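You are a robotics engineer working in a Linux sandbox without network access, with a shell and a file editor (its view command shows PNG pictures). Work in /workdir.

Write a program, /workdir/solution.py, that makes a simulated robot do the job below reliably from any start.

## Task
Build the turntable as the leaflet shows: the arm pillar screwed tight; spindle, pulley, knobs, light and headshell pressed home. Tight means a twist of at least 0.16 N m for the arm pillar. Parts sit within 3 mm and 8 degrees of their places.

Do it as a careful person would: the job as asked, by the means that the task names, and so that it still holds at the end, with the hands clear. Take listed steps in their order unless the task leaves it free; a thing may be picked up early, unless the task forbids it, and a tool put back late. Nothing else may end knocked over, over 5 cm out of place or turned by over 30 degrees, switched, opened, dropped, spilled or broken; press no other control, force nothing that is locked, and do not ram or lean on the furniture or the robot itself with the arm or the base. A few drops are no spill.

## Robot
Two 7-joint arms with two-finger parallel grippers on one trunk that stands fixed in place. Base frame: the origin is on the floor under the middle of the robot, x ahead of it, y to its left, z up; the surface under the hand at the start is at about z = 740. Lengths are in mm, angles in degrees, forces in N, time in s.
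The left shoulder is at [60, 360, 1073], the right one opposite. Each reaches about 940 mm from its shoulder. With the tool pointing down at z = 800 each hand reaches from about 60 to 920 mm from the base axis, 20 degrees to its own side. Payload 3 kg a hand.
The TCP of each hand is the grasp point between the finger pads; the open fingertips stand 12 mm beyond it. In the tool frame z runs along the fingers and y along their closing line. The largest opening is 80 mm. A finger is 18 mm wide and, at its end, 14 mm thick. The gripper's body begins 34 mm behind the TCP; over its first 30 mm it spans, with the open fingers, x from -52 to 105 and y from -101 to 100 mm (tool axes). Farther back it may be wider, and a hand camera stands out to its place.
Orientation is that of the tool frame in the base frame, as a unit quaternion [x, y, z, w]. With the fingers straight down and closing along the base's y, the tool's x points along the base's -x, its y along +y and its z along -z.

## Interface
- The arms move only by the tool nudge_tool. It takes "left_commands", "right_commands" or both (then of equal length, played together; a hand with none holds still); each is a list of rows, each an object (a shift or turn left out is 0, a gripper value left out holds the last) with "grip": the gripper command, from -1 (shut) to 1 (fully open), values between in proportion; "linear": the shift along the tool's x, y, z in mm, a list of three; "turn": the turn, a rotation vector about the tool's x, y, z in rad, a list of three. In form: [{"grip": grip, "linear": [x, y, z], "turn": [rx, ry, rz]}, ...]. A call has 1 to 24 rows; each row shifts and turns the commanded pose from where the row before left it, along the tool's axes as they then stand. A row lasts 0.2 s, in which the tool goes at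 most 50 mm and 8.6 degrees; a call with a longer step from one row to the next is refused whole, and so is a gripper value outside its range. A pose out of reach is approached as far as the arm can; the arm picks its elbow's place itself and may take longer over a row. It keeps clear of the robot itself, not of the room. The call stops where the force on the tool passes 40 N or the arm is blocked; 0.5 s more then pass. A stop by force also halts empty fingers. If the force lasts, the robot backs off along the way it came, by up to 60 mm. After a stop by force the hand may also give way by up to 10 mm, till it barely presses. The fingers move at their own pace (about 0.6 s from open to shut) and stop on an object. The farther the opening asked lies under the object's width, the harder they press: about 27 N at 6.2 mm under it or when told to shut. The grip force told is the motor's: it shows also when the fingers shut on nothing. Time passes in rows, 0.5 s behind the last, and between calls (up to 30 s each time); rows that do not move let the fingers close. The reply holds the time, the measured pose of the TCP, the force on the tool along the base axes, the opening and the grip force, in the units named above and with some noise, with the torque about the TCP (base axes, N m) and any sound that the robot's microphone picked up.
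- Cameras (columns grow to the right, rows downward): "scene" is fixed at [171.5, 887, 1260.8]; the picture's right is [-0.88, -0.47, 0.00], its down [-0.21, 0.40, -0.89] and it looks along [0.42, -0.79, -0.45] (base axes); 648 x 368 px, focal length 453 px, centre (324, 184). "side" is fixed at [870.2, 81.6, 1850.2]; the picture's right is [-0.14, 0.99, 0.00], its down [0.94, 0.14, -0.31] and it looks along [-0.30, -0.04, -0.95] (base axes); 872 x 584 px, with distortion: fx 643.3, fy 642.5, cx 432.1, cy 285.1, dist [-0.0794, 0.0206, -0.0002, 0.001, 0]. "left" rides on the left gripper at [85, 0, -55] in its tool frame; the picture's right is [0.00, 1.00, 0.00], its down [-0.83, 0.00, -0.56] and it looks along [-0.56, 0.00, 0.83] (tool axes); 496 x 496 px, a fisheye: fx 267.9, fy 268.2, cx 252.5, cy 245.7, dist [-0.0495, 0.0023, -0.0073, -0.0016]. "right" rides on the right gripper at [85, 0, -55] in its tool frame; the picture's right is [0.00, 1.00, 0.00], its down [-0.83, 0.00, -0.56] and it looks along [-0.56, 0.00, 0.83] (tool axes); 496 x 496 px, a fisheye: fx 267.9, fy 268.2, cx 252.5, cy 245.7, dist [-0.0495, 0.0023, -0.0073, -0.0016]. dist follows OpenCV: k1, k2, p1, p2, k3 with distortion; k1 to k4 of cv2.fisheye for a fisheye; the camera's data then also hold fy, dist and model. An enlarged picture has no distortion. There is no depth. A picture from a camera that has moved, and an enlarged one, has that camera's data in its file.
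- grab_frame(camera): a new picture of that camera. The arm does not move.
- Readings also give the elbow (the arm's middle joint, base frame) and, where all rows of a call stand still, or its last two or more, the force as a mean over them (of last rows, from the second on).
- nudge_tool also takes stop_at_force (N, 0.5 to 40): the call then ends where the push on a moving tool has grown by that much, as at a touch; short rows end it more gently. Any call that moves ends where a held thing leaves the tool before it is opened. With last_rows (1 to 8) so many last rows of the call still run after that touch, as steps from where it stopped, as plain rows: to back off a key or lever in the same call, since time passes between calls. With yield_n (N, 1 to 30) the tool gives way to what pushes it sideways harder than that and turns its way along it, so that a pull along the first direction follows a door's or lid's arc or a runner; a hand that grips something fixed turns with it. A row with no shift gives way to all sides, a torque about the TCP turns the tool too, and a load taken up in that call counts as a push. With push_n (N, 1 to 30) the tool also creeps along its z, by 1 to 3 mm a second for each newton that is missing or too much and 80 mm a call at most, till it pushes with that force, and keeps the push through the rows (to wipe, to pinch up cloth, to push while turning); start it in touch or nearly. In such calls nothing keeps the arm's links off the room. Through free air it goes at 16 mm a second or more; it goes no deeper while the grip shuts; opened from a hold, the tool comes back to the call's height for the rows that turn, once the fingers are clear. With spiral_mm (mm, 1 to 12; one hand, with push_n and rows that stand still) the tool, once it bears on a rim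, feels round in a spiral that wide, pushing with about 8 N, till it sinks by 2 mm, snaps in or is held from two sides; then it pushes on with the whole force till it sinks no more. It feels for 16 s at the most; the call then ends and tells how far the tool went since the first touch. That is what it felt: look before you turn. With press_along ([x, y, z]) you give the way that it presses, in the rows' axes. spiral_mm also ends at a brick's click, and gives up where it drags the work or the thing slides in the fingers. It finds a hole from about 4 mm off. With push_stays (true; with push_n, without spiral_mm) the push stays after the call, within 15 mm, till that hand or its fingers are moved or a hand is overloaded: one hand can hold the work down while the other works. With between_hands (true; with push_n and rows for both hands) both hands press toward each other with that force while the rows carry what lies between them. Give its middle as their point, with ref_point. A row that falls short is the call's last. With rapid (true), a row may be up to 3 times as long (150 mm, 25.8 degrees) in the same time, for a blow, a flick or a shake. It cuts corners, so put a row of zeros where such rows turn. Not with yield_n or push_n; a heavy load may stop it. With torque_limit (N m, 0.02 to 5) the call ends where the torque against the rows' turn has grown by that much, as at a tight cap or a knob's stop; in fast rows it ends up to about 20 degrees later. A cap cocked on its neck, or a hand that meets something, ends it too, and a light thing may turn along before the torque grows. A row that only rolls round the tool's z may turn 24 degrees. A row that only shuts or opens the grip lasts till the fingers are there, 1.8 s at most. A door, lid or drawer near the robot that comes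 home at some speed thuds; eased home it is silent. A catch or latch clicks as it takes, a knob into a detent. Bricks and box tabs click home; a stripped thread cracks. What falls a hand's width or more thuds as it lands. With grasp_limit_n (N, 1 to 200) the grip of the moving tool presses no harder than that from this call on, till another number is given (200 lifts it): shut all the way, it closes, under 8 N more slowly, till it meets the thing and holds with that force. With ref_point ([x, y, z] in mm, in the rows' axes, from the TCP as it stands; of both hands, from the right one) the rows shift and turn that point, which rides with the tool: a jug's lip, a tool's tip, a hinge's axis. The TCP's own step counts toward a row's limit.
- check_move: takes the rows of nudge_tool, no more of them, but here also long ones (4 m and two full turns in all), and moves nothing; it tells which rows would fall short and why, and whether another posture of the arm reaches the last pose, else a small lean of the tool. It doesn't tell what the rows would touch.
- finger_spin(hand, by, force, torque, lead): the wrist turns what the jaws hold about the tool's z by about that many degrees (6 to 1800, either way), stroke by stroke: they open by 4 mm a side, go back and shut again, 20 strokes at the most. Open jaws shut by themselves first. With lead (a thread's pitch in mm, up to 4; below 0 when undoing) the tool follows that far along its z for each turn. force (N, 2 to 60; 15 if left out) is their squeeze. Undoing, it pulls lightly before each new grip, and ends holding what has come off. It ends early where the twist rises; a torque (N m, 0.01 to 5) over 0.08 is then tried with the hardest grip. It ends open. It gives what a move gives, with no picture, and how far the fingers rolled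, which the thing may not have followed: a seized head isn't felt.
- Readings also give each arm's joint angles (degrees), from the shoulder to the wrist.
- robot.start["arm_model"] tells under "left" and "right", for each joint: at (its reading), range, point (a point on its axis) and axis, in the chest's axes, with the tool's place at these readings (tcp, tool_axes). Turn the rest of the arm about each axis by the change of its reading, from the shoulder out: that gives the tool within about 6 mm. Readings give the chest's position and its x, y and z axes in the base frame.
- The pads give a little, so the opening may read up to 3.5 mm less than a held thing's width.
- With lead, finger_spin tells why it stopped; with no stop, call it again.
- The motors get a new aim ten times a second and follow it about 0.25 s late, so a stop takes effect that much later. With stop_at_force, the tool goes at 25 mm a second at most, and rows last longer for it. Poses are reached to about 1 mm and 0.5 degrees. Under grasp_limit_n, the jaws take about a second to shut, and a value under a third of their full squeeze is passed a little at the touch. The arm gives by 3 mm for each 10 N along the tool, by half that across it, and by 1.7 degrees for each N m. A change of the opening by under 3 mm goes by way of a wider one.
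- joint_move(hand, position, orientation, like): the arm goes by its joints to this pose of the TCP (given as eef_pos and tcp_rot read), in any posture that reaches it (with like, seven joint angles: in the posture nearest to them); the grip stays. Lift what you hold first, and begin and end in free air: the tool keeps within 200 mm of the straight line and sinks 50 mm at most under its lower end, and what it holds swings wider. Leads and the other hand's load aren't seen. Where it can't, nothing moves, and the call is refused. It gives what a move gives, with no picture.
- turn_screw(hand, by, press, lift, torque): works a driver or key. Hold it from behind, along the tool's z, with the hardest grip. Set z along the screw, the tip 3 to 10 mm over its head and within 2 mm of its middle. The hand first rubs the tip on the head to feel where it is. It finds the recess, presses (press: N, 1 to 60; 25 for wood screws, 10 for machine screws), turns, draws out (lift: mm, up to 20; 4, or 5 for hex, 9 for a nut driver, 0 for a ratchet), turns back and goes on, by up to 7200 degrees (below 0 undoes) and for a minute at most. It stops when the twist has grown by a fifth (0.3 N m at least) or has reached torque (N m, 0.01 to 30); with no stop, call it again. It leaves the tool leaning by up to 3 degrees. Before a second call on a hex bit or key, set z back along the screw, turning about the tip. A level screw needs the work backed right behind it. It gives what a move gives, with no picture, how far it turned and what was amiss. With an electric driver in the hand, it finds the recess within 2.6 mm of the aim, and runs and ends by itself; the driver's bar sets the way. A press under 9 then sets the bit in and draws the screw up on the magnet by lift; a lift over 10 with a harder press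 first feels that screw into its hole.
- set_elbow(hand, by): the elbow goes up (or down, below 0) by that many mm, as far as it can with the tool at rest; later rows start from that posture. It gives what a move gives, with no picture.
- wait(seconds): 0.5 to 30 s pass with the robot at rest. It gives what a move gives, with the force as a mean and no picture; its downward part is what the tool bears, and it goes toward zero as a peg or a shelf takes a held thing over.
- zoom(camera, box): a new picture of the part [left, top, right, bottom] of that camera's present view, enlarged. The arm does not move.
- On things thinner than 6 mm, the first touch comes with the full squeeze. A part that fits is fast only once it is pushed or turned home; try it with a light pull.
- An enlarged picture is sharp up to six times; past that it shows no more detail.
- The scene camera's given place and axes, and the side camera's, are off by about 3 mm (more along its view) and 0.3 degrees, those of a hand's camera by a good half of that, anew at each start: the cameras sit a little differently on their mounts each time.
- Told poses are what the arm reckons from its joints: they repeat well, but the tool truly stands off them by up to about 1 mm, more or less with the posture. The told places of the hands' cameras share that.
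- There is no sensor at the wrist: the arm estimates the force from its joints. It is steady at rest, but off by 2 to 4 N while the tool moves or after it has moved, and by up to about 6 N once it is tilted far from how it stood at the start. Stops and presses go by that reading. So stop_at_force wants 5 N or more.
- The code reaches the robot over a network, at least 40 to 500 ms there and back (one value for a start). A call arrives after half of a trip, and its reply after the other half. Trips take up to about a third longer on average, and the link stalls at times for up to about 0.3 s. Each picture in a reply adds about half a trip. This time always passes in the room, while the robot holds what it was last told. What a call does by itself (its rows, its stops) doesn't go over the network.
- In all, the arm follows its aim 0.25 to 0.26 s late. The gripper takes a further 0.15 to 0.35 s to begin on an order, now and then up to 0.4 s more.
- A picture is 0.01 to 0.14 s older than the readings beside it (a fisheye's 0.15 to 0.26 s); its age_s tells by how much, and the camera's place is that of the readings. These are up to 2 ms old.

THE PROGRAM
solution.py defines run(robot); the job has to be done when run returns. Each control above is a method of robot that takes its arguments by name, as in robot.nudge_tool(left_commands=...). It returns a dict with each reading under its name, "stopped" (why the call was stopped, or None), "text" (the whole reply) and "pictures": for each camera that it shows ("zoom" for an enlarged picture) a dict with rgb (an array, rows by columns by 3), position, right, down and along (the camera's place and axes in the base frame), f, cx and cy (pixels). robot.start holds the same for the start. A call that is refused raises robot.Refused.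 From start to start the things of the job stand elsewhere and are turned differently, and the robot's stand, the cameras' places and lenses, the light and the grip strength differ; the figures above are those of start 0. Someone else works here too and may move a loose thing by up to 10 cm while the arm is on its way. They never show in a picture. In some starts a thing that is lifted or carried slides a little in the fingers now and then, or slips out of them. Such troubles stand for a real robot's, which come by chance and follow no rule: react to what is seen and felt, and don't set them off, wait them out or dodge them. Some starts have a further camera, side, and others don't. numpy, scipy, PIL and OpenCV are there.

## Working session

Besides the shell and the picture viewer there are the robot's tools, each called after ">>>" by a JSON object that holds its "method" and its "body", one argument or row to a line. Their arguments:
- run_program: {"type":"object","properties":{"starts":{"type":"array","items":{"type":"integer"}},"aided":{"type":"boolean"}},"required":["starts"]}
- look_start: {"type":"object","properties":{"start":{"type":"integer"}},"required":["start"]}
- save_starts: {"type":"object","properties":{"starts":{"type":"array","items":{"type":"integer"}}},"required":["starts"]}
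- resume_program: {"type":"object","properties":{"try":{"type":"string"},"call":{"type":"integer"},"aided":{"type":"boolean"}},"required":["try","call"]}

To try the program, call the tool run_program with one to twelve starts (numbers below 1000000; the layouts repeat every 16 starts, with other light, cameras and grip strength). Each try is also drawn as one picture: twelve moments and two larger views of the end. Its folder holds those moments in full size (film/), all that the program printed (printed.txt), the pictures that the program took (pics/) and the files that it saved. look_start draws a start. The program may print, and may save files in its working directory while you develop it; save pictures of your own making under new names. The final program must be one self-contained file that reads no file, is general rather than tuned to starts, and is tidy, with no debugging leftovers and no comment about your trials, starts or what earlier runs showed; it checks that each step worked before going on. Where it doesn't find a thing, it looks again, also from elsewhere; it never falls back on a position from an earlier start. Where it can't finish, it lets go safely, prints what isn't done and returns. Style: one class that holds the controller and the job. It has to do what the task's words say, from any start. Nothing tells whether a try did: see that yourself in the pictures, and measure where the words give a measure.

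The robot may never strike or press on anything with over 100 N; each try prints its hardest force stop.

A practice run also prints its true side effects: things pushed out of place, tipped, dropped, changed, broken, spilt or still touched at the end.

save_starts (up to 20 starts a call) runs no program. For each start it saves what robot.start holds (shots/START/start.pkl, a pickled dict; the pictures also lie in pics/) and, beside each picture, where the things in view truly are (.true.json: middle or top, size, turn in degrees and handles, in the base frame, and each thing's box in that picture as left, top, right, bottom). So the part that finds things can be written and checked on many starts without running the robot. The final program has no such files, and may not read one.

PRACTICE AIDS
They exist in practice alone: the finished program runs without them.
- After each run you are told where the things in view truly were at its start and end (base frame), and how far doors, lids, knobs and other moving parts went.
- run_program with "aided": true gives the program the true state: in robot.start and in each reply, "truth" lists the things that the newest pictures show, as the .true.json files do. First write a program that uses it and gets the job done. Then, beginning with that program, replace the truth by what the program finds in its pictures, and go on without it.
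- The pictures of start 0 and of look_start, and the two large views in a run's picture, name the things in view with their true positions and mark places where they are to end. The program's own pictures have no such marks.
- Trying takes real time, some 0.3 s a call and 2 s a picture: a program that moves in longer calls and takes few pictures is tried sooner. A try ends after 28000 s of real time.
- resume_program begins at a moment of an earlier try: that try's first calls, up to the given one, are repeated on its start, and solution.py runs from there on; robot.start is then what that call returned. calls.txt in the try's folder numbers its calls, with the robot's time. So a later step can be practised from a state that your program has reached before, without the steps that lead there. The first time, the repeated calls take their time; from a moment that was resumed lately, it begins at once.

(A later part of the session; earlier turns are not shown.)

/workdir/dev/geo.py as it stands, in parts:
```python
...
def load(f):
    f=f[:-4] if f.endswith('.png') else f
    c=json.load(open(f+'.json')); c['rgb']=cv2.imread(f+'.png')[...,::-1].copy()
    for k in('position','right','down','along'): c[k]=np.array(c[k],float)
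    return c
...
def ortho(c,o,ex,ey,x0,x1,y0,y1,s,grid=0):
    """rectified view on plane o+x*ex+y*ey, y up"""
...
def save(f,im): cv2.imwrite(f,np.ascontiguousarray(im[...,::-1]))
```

>>> {"method": "run_program", "body": {
  "starts": [11],
  "aided": true
}}

```text
start 11: the program ran to its end; ended at 296 s after 240 calls; force stops 6, the hardest at 40 N; side effects: deck rest is still touched; picture: runs/007_start11/film.png
truly, at the start (base frame, mm): turntable plinth middle [586.0, 69.0, 769.0], turned -88.0 degrees; idler wheel middle [840.0, 348.0, 747.0], turned -115.0 degrees; platter middle [603.0, 315.0, 760.0], turned -90.0 degrees; record weight middle [465.0, -148.0, 751.0], turned 44.0 degrees; arm rest middle [646.0, -122.0, 781.0], turned -93.0 degrees; tonearm middle [652.0, -183.0, 773.0], turned -93.0 degrees; counterweight middle [706.0, -259.0, 751.0], turned -67.0 degrees; spindle middle [853.0, -283.0, 776.0], turned 131.0 degrees; motor pulley middle [741.0, 119.0, 748.0], turned -3.0 degrees; arm pillar middle [793.0, -355.0, 766.0], turned -172.0 degrees; headshell middle [549.0, -291.0, 750.0], turned -70.0 degrees; stylus light middle [385.0, -148.0, 765.0], turned -154.0 degrees; volume knob middle [711.0, 456.0, 749.0], turned -109.0 degrees; pitch knob middle [770.0, 268.0, 749.0], turned -174.0 degrees; turntable parts holder middle [644.0, -152.0, 757.0], turned -93.0 degrees; leaflet middle [895.0, -11.0, 873.0], turned -92.0 degrees
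truly, at the end (base frame, mm): turntable plinth middle [586.0, 69.0, 769.0], turned -88.0 degrees; idler wheel middle [841.0, 348.0, 747.0], turned -113.0 degrees; platter middle [671.0, 340.0, 760.0], turned -90.0 degrees; record weight middle [465.0, -146.0, 751.0], turned 39.0 degrees; arm rest middle [694.0, -164.0, 887.0], turned -93.0 degrees; tonearm middle [647.0, -186.0, 773.0], turned -99.0 degrees; counterweight middle [709.0, -257.0, 751.0], turned -67.0 degrees; spindle middle [853.0, -283.0, 776.0], turned 132.0 degrees; motor pulley middle [741.0, 118.0, 748.0], turned -3.0 degrees; arm pillar middle [793.0, -355.0, 766.0], turned -171.0 degrees; headshell middle [550.0, -291.0, 750.0], turned -69.0 degrees; stylus light middle [385.0, -148.0, 765.0], turned -154.0 degrees; volume knob middle [711.0, 456.0, 749.0], turned -109.0 degrees; pitch knob middle [770.0, 267.0, 749.0], turned -173.0 degrees; turntable parts holder middle [644.0, -152.0, 757.0], turned -93.0 degrees; leaflet middle [904.0, -11.0, 873.0], turned -90.0 degrees
o far': '5, the hardest at 40 N'}
187 move right [ 560. -110. 1020.] err [1.  0.6 0.3] 0.32 F [0.2, 1.2, -1.0] w 17.2 [  2.   6.  25. 120.  -3.  55.  28.] {'stops so far': '5, the hardest at 40 N'}
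194 move right [ 560. -110. 1020.] err [ 0.7  0.9 -0.3] 0.37 F [0.8, -0.3, 0.5] w 17.2 [ -1.   6.  28. 120.  -4.  55. -59.] {'stops so far': '5, the hardest at 40 N'}
199 move right [ 549. -291.  757.] err [ 0.7 -0.6  0.5] 0.47 F [1.3, -0.3, 1.2] w 17.2 [ -5.  29.  10. 135. -17.  17.   0.] {'stops so far': '5, the hardest at 40 N'}
== arm rest
205 move right [ 646. -122.  795.] err [-0.1  0.1 -0.4] 0.5 F [1.5, 0.1, 0.6] w 56.0 [  9.  39.  13. 107. -14.  36.  34.] {'stops so far': '5, the hardest at 40 N'}
206 shut right [ 645.9 -121.9  794.7] F [1.5, 0.4, 0.1] M [-0.14, 0.14, -0.01] w 7.6 30.1 {'stops so far': '5, the hardest at 40 N'}
208 move right [ 560. -110. 1020.] err [ 0.8  0.7 -0.8] 0.13 F [1.2, 0.4, 0.2] w 7.6 [ -7.   6.  35. 120.  -4.  55. -58.] {'stops so far': '5, the hardest at 40 N'}
215 move right [ 560. -110. 1020.] err [0.3 0.8 0. ] 0.34 F [-0.5, -1.0, 0.7] w 7.6 [ -2.   6.  29. 120.  -3.  55.  29.] {'stops so far': '5, the hardest at 40 N'}
220 move right [ 646. -122.  795.] err [ 0.4  0.3 -0.6] 0.32 F [-0.6, -0.9, 0.3] w 7.6 [  4.  40.  19. 107. -21.  37.  38.] {'stops so far': '5, the hardest at 40 N'}
== tonearm
226 move right [ 692.9 -185.1  780. ] err [ 2.5  1.9 17. ] 1.22 F [-8.6, -1.7, 35.4] w 55.6 [ -2.  43.  19. 100. -19.  39.  29.] {'stops so far': '5, the hardest at 40 N'}
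  stopped nudge_tool stopped in row 1 (right hand): the force on the tool passed its limit at 40 N (the readings are from after the stop); the commanded pose is now the measured one
227 shut right [ 695.  -179.5  792.6] F [-0.9, 1.5, -0.7] M [-0.17, -0.09, 0.04] w 48.8 0.1 {'stops so far': '6, the hardest at 40 N', 'stopped in row 1 (right hand)': 'the force on the tool passed its limit at 40 N (the readings are from after the stop); the commanded pose is now the measured one'}
229 move right [ 560. -110. 1020.] err [0.3 0.2 0.3] 0.26 F [0.0, -0.7, -0.3] w 48.8 [ -3.   6.  30. 120.  -4.  55.  29.] {'stops so far': '6, the hardest at 40 N'}
236 move right [ 560. -110. 1020.] err [0.4 0.6 0.1] 0.24 F [1.5, -1.1, 0.8] w 48.8 [ -7.   6.  34. 120.  -4.  55. -59.] {'stops so far': '6, the hardest at 40 N'}
240 move left [ 560.  300. 1050.] err [-0.7 -0.2  0.1] 0.43 F [0.9, -1.3, -0.2] w 46.4 [ -2.  -6.   9. 129.   1.  58.   6.] {'stops so far': '6, the hardest at 40 N'}
```

```bash
cd /workdir; cut -c1-260 runs/007_start11/printed.txt | grep -E "==|shut|stopped" | sed "s/{'stops.*//" | head -60; sed -n '/== platter/,/== stylus/p' runs/007_start11/printed.txt | cut -c1-200 | head -20
cat > /tmp/a.py <<'E'
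import sys,pickle; sys.path.insert(0,'dev')
from geo import *
L=pickle.load(open('runs/007_start11/log.pkl','rb'))
names=list(dict.fromkeys(c['tag'].split(':')[0] for c in L))
def g(n,t):
    for c in L:
        if c['tag']==n+':'+t: return cv2.resize(c['rgb'][::-1,::-1],(300,300),interpolation=cv2.INTER_AREA)
    return np.zeros((300,300,3),np.uint8)
for k,ns in enumerate((names[:6],names[6:])):
    save(f'pics/m{k+1}.png',np.hstack([np.vstack([g(n,t) for t in('own','side','below','side2')[:3+k]]) for n in ns]))
E
python3 /tmp/a.py
```

```text
== motor pulley
8 shut left [741.3 117.7 753.2] F [-0.2, 0.4, 1.0] M [0.2, -0.07, -0.14] w 14.8 29.9 {}
== idler wheel
27 shut left [839.8 347.2 753.3] F [0.3, 0.6, 1.8] M [-0.05, 0.01, -0.13] w 38.8 29.3 {}
  stopped nudge_tool stopped in row 3 (left hand): the force on the tool changed by as much as was asked; the commanded pose now lies on the row's line, as far along as the tool got
39 move left [840. 348. 753.] err [ 0.5 -0.2  3.3] 0.11 F [0.0, -1.9, 1.6] w 38.8 [-0. 70.  3. 53. -3. 57.  2.] {'stopped in row 3 (left hand)': "the force on the tool changed by as much as was asked; the commanded pose now lies on the row's line, as far along
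== pitch knob
46 shut left [769.8 267.5 753.3] F [0.0, 0.8, 1.6] M [-0.04, 0.08, -0.13] w 17.6 30.7 {}
== platter
  stopped nudge_tool stopped in row 5 (left hand): the force on the tool passed its limit at 40 N (the readings are from after the stop); the commanded pose is now the measured one
64 move left [603. 315. 774.] err [ 0.  -0.3  0.7] 0.41 F [0.3, 1.2, 1.0] w 55.6 [  2.  31.   2. 126.  -2.  23.   7.] 
65 shut left [603.1 314.5 774.8] F [1.3, 1.3, 1.0] M [-0.11, 0.08, -0.07] w 0.0 22.6 
  stopped nudge_tool stopped in row 1 (left hand): the force on the tool passed its limit at 40 N (the readings are from after the stop); the commanded pose is now the measured one
== stylus light
88 shut right [ 384.8 -148.3  783.8] F [1.3, -0.8, 0.4] M [-0.01, 0.14, -0.04] w 13.6 29.3 
  stopped nudge_tool stopped in row 3 (right hand): the force on the tool changed by as much as was asked; the commanded pose now lies on the row's line, as far along as the tool got
100 move right [ 385. -148.  783.] err [-0.4 -0.2  0.4] 0.11 F [0.3, 0.0, 1.8] w 13.6 [ 18.  15.  11. 156. -19.  10.  47.] 
== record weight
107 shut right [ 465.  -148.   756.8] F [0.5, -0.4, 1.4] M [0.04, 0.28, -0.08] w 45.2 29.9 
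  stopped nudge_tool stopped in row 3 (right hand): the held thing left the tool; the commanded pose is now the measured one
  stopped nudge_tool stopped in row 3 (right hand): the force on the tool passed its limit at 40 N (the readings are from after the stop); the commanded pose is now the measured one
  stopped nudge_tool stopped in row 2 (right hand): the force on the tool changed by as much as was asked; the commanded pose now lies on the row's line, as far along as the tool got
119 move right [ 465. -148.  757.] err [-0.3 -0.9 17.2] 0.34 F [1.5, -1.2, 0.6] w 0.0 [  7.  24.  16. 143. -24.  16.  46.] 
  stopped nudge_tool stopped in row 1 (right hand): the force on the tool passed its limit at 40 N (the readings are from after the stop); the commanded pose is now the measured one
== spindle
  stopped nudge_tool stopped in row 5 (right hand): the force on the tool passed its limit at 40 N (the readings are from after the stop); the commanded pose is now the measured one
125 move right [ 853. -283.  798.] err [ 0.2  0.6 31.5] 0.28 F [-0.2, -1.5, 1.8] w 56.4 [ -1.  69.  14.  44. -15.  68.  10.] 
126 shut right [ 853.4 -282.3  829.9] F [-0.5, -1.4, 1.6] M [-0.03, 0.1, 0.09] w 0.0 23.6 
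  stopped nudge_tool stopped in row 3 (right hand): the force on the tool changed by as much as was asked; the commanded pose now lies on the row's line, as far along as the tool got
138 move right [ 853. -283.  798.] err [ 3.   0.4 26.1] 0.68 F [0.2, -1.2, 3.6] w 0.0 [  0.  70.  13.  44. -14.  67.  10.] 
== arm pillar
145 shut right [ 791.5 -355.6  769.9] F [1.8, 0.7, 0.6] M [-0.22, 0.33, 0.01] w 16.8 30.1 
== counterweight
164 shut right [ 703.8 -259.7  754. ] F [1.2, -0.7, 1.3] M [0.0, 0.13, 0.07] w 21.6 30.3 
== headshell
185 shut right [ 549.7 -291.5  757.3] F [0.0, -0.6, 0.0] M [-0.08, 0.06, -0.02] w 17.2 30.1 
== arm rest
206 shut right [ 645.9 -121.9  794.7] F [1.5, 0.4, 0.1] M [-0.14, 0.14, -0.01] w 7.6 30.1 
== tonearm
  stopped nudge_tool stopped in row 1 (right hand): the force on the tool passed its limit at 40 N (the readings are from after the stop); the commanded pose is now the measured one
227 shut right [ 695.  -179.5  792.6] F [-0.9, 1.5, -0.7] M [-0.17, -0.09, 0.04] w 48.8 0.1 
== platter
  stopped nudge_tool stopped in row 5 (left hand): the force on the tool passed its limit at 40 N (the readings are from after the stop); the commanded pose is now the measured one
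64 move left [603. 315. 774.] err [ 0.  -0.3  0.7] 0.41 F [0.3, 1.2, 1.0] w 55.6 [  2.  31.   2. 126.  -2.  23.   7.] {'stops so far': '1, the hardest at 40 N', 'stopped in row 5 (left hand)': 'the fo
65 shut left [603.1 314.5 774.8] F [1.3, 1.3, 1.0] M [-0.11, 0.08, -0.07] w 0.0 22.6 {'stops so far': '1, the hardest at 40 N'}
67 move left [ 560.  110. 1020.] err [1.3 0.  0. ] 0.28 F [0.6, -1.6, 1.2] w 0.0 [  8.   6.  19. 120.  -2.  55. -60.] {'stops so far': '1, the hardest at 40 N'}
77 move left [603. 315. 774.] err [ 0.4 -0.5  0.5] 0.38 F [0.9, -0.1, 2.7] w 0.0 [  3.  31.   2. 126.  -2.  23.   6.] {'stops so far': '1, the hardest at 40 N'}
  stopped nudge_tool stopped in row 1 (left hand): the force on the tool passed its limit at 40 N (the readings are from after the stop); the commanded pose is now the measured one
80 move right [ 560. -300. 1050.] err [ 0.3 -0.4  0.4] 0.43 F [1.9, -0.3, 0.4] w 80.0 [  4.  -6.   3. 129.   0.  57.   7.] {'stops so far': '2, the hardest at 40 N'}
81 move right [ 560. -300. 1050.] err [ 0.1 -0.5  0.6] 0.36 F [1.7, -0.1, 0.3] w 80.0 [  4.  -6.   3. 129.   0.  57.   7.] {'stops so far': '2, the hardest at 40 N'}
82 move left [ 560.  300. 1050.] err [ 1.5 -0.6  0.5] 0.4 F [0.7, 0.1, 0.0] w 46.4 [  3.  -6.   4. 128.   0.  58.   7.] {'stops so far': '2, the hardest at 40 N'}
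83 move left [ 560.  150. 1030.] err [ 2.  -0.9  1. ] 0.13 F [-0.1, -2.6, 0.4] w 46.4 [  16.    2.   -8.  130.   69.   62. -124.] {'stops so far': '2, the hardest at 40 N'}
== stylus light
```

View /workdir/pics/m1.png

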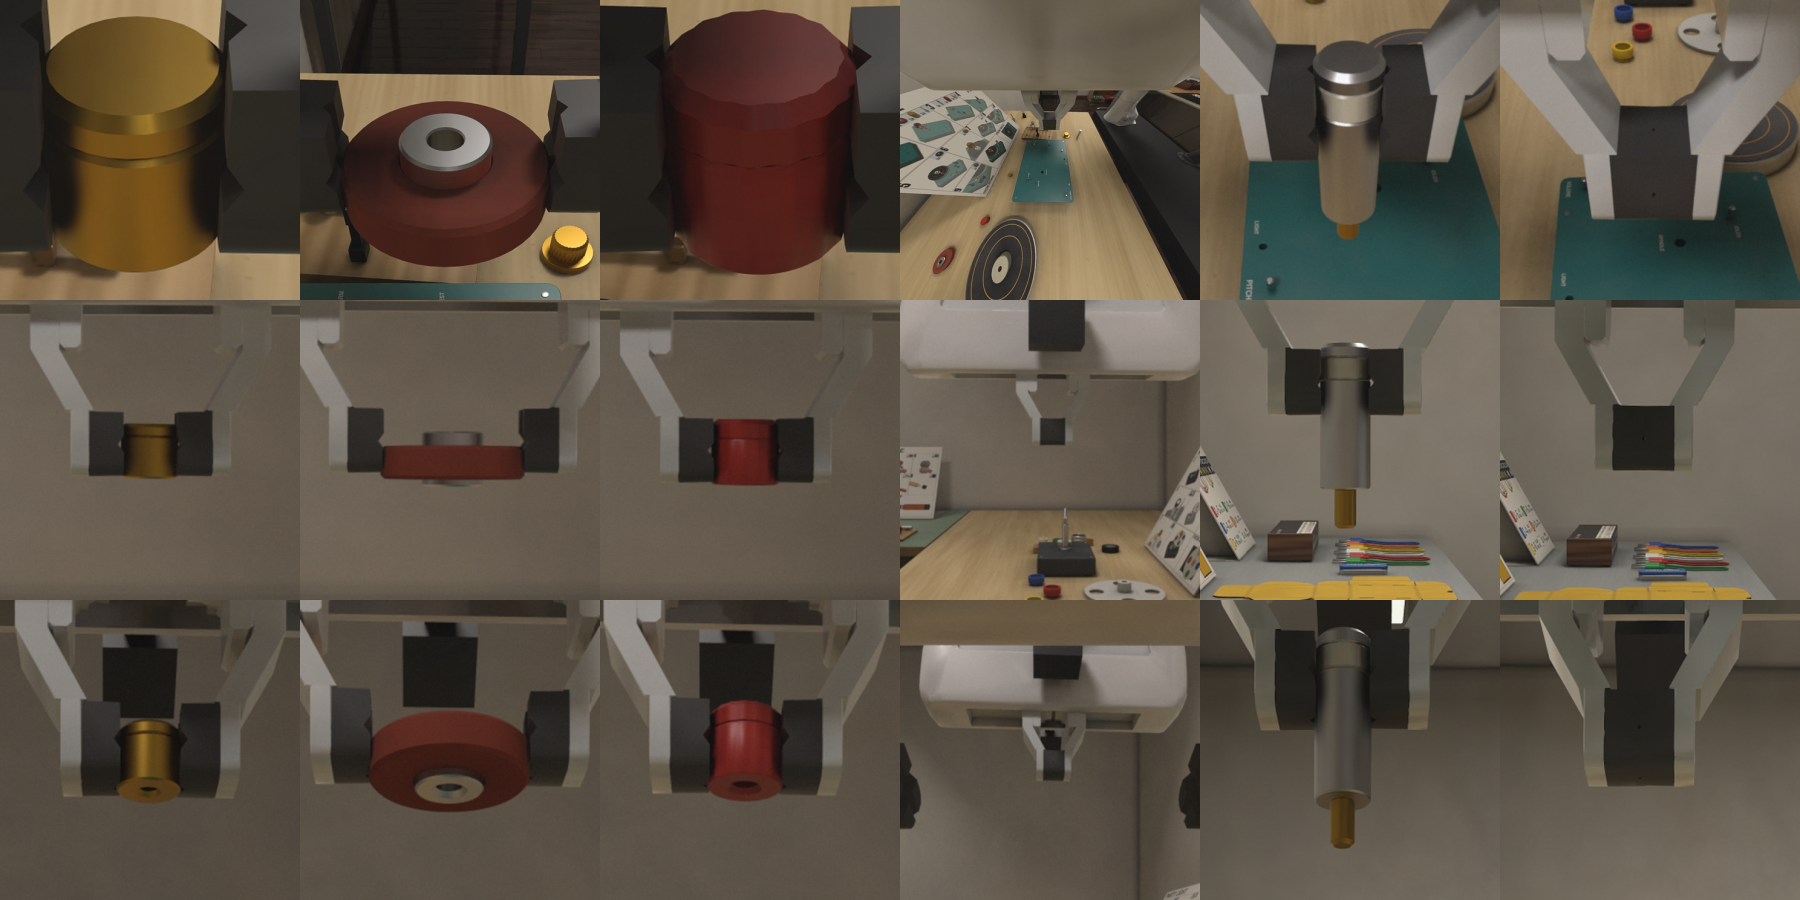

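View /workdir/pics/m2.png

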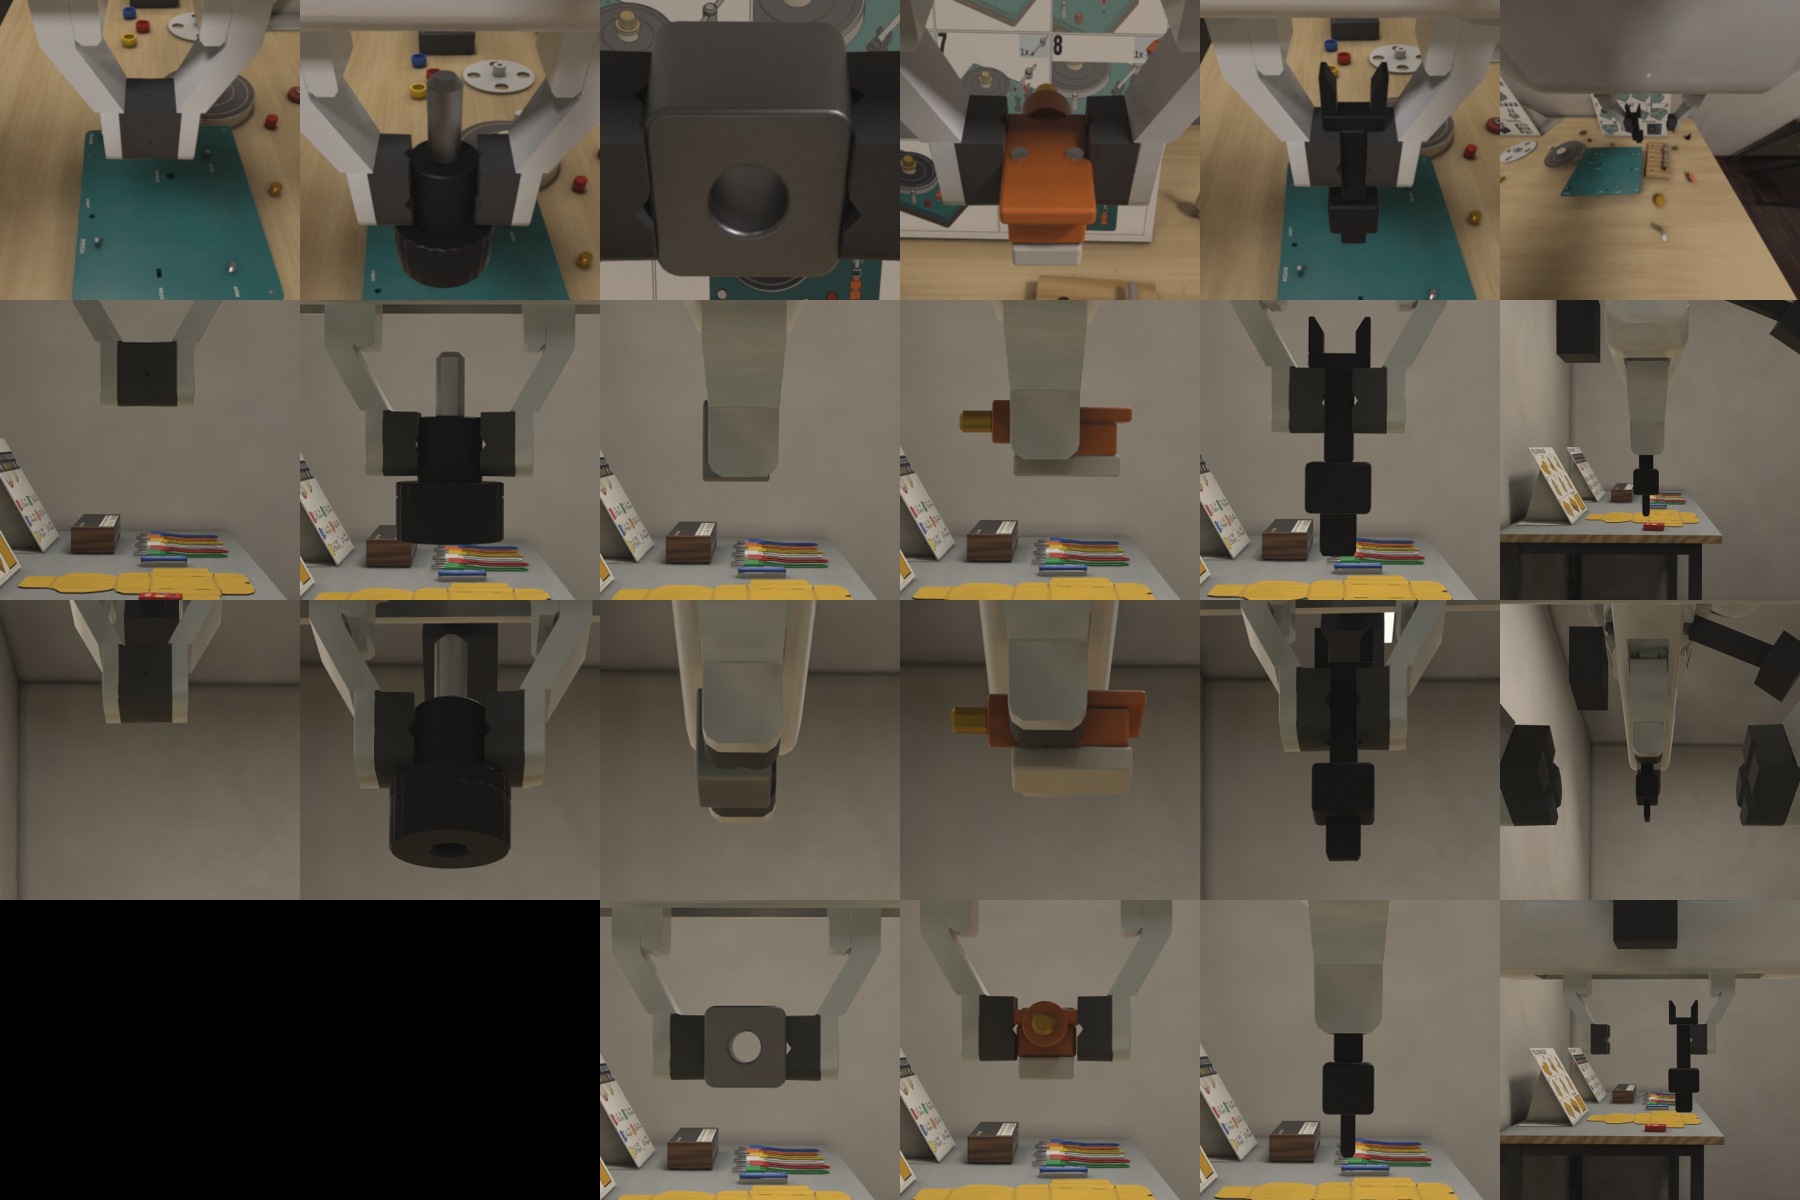

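```bash
cd /workdir; cat > /tmp/a.py <<'E'
import sys,pickle; sys.path.insert(0,'dev')
from geo import *
L=pickle.load(open('runs/007_start11/log.pkl','rb'))
T=[c for c in L if c['tag'].endswith(':table')]
for c in T: print(c['tag'],c['tcp'])
ims=[cv2.resize(c['rgb'][::-1,::-1],(320,320),interpolation=cv2.INTER_AREA) for c in T]
save('pics/m1.png',np.vstack([np.hstack(ims[:6]),np.hstack(ims[6:])]))
E
python3 /tmp/a.py; sed -n 55,68p runs/007_start11/calls.txt
```

```text
motor pulley:table [741.5 118.8 823.5]
idler wheel:table [840.1 347.2 823.1]
pitch knob:table [769.9 267.4 824. ]
platter:table [602.9 314.7 844.4]
stylus light:table [ 384.  -148.5  854. ]
record weight:table [ 465.  -148.2  827.6]
spindle:table [ 853.6 -281.9  871. ]
arm pillar:table [ 791.6 -354.9  839.8]
counterweight:table [ 704.4 -259.3  824.7]
headshell:table [ 549.5 -291.3  827.8]
arm rest:table [ 646.  -121.5  866.1]
tonearm:table [ 692.6 -184.8  848.8]
55 69.9 s nudge_tool
56 72.7 s nudge_tool
57 74.0 s nudge_tool
58 75.2 s nudge_tool
59 76.5 s nudge_tool
60 78.3 s nudge_tool
61 79.6 s nudge_tool
62 80.6 s nudge_tool
63 80.7 s zoom
64 82.5 s nudge_tool
65 83.7 s nudge_tool
66 85.6 s nudge_tool
67 88.4 s nudge_tool
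68 88.4 s zoom
```

View /workdir/pics/m1.png

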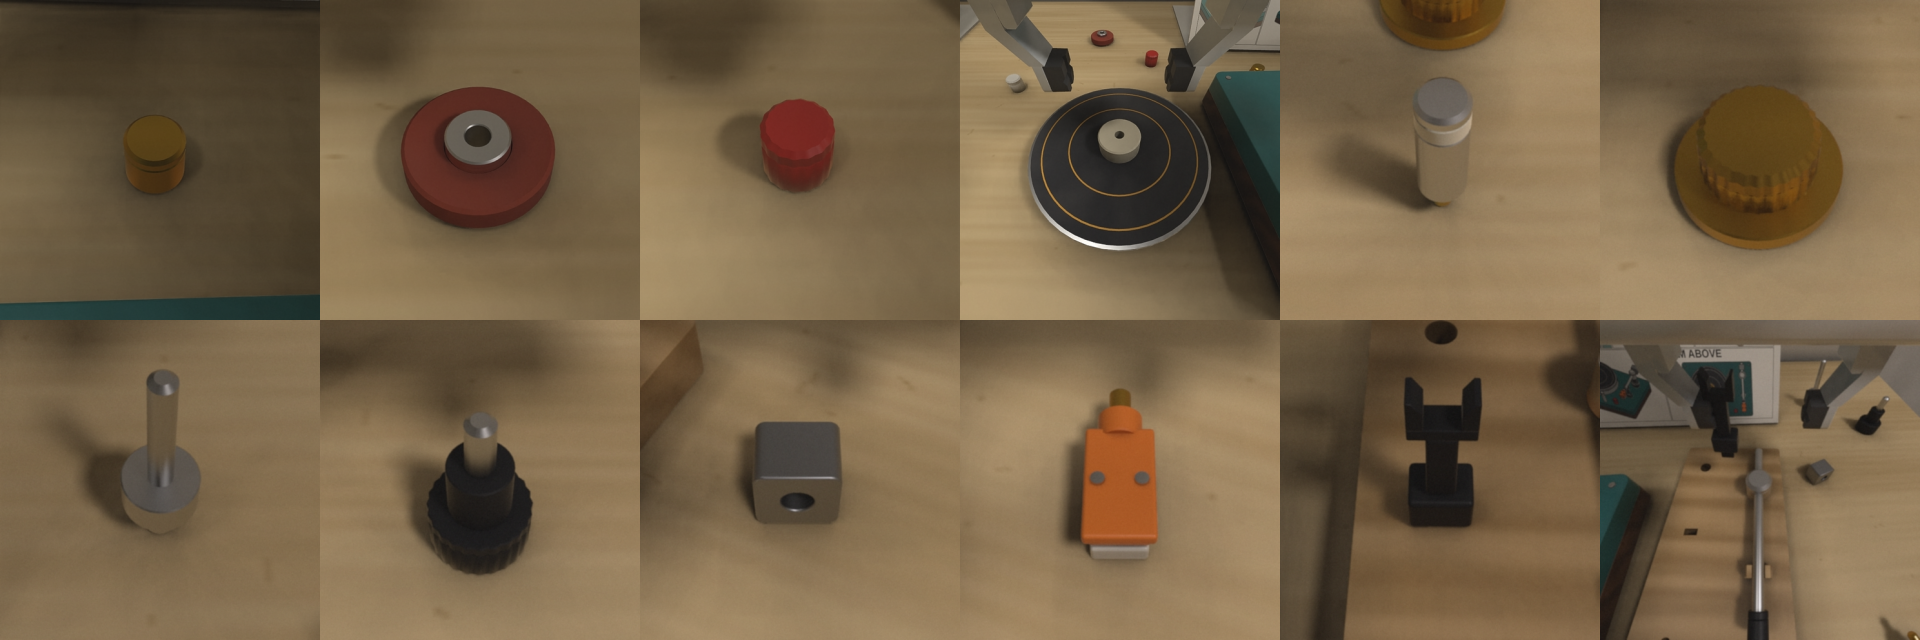

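```bash
cd /workdir; sed -n '203,208p;218,226p' runs/007_start11/calls.txt | tr '\n' ';'; echo; sed -n '19,23p;39,42p;57,60p;100,103p' runs/007_start11/calls.txt | tr '\n' ';'
cat > /tmp/a.py <<'E'
import sys,pickle; sys.path.insert(0,'dev')
from geo import *
L=pickle.load(open('runs/007_start11/log.pkl','rb'))
def g(t): return [c for c in L if c['tag']==t][0]
def pad(i,w=640,h=640):
    c=np.zeros((h,w,3),np.uint8);c[:i.shape[0],:i.shape[1]]=i[:h,:w];return c
def o(t,sg,zg,r,zc,gam=.6):
    c=g(t); im=ortho(c,[560,110*sg,1020-zg+740],[-sg*-1,0,0],[0,0,1],-r,r,zc-r,zc+r,320/r,0)
    im=(255*(im/255.)**gam).astype(np.uint8); s=320/r
    for x in range(-int(r),int(r)+1):
        u=int(round((x+r)*s)); 
        if x%2==0: cv2.line(im,(u,0),(u,6 if x%10 else 14),(0,255,255)); cv2.line(im,(u,634 if x%10 else 626),(u,640),(0,255,255))
        if x%10==0: cv2.putText(im,str(x),(u,26),0,.4,(255,255,0))
    for z in range(int(zc-r),int(zc+r)+1):
        v=int(round((zc+r-z)*s))
        if z%2==0: cv2.line(im,(0,v),(8,v),(0,255,255))
        if z%10==0: cv2.putText(im,str(z),(10,v),0,.4,(255,255,0)); im[max(v,0):v+1,::4]=(0,255,255)
    return pad(im)
ims=[o('idler wheel:side',1,753.3,20,8),o('stylus light:side',-1,783.8,32,25),o('arm pillar:side',-1,769.9,32,25),o('headshell:side',-1,757.3,32,10),o('arm rest:side',-1,794.7-8,40,33),o('arm rest:side2',-1,794.7-8,40,33)]
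save('pics/m1.png',np.vstack([np.hstack(ims[:3]),np.hstack(ims[3:])]))
E
python3 /tmp/a.py
```

```text
203 252.5 s nudge_tool;204 252.5 s zoom;205 254.1 s nudge_tool;206 255.5 s nudge_tool;207 257.1 s nudge_tool;208 260.0 s nudge_tool;218 268.6 s nudge_tool;219 269.6 s nudge_tool;220 270.8 s nudge_tool;221 272.5 s nudge_tool;222 274.1 s nudge_tool;223 275.1 s nudge_tool;224 276.0 s nudge_tool;225 276.1 s zoom;226 277.7 s nudge_tool;
19 26.8 s nudge_tool;20 27.9 s nudge_tool;21 29.8 s nudge_tool;22 31.6 s nudge_tool;23 33.4 s nudge_tool;39 52.7 s nudge_tool;40 53.9 s nudge_tool;41 55.7 s nudge_tool;42 56.9 s nudge_tool;57 74.0 s nudge_tool;58 75.2 s nudge_tool;59 76.5 s nudge_tool;60 78.3 s nudge_tool;100 129.5 s nudge_tool;101 131.2 s nudge_tool;102 132.8 s nudge_tool;103 133.8 s nudge_tool;
```

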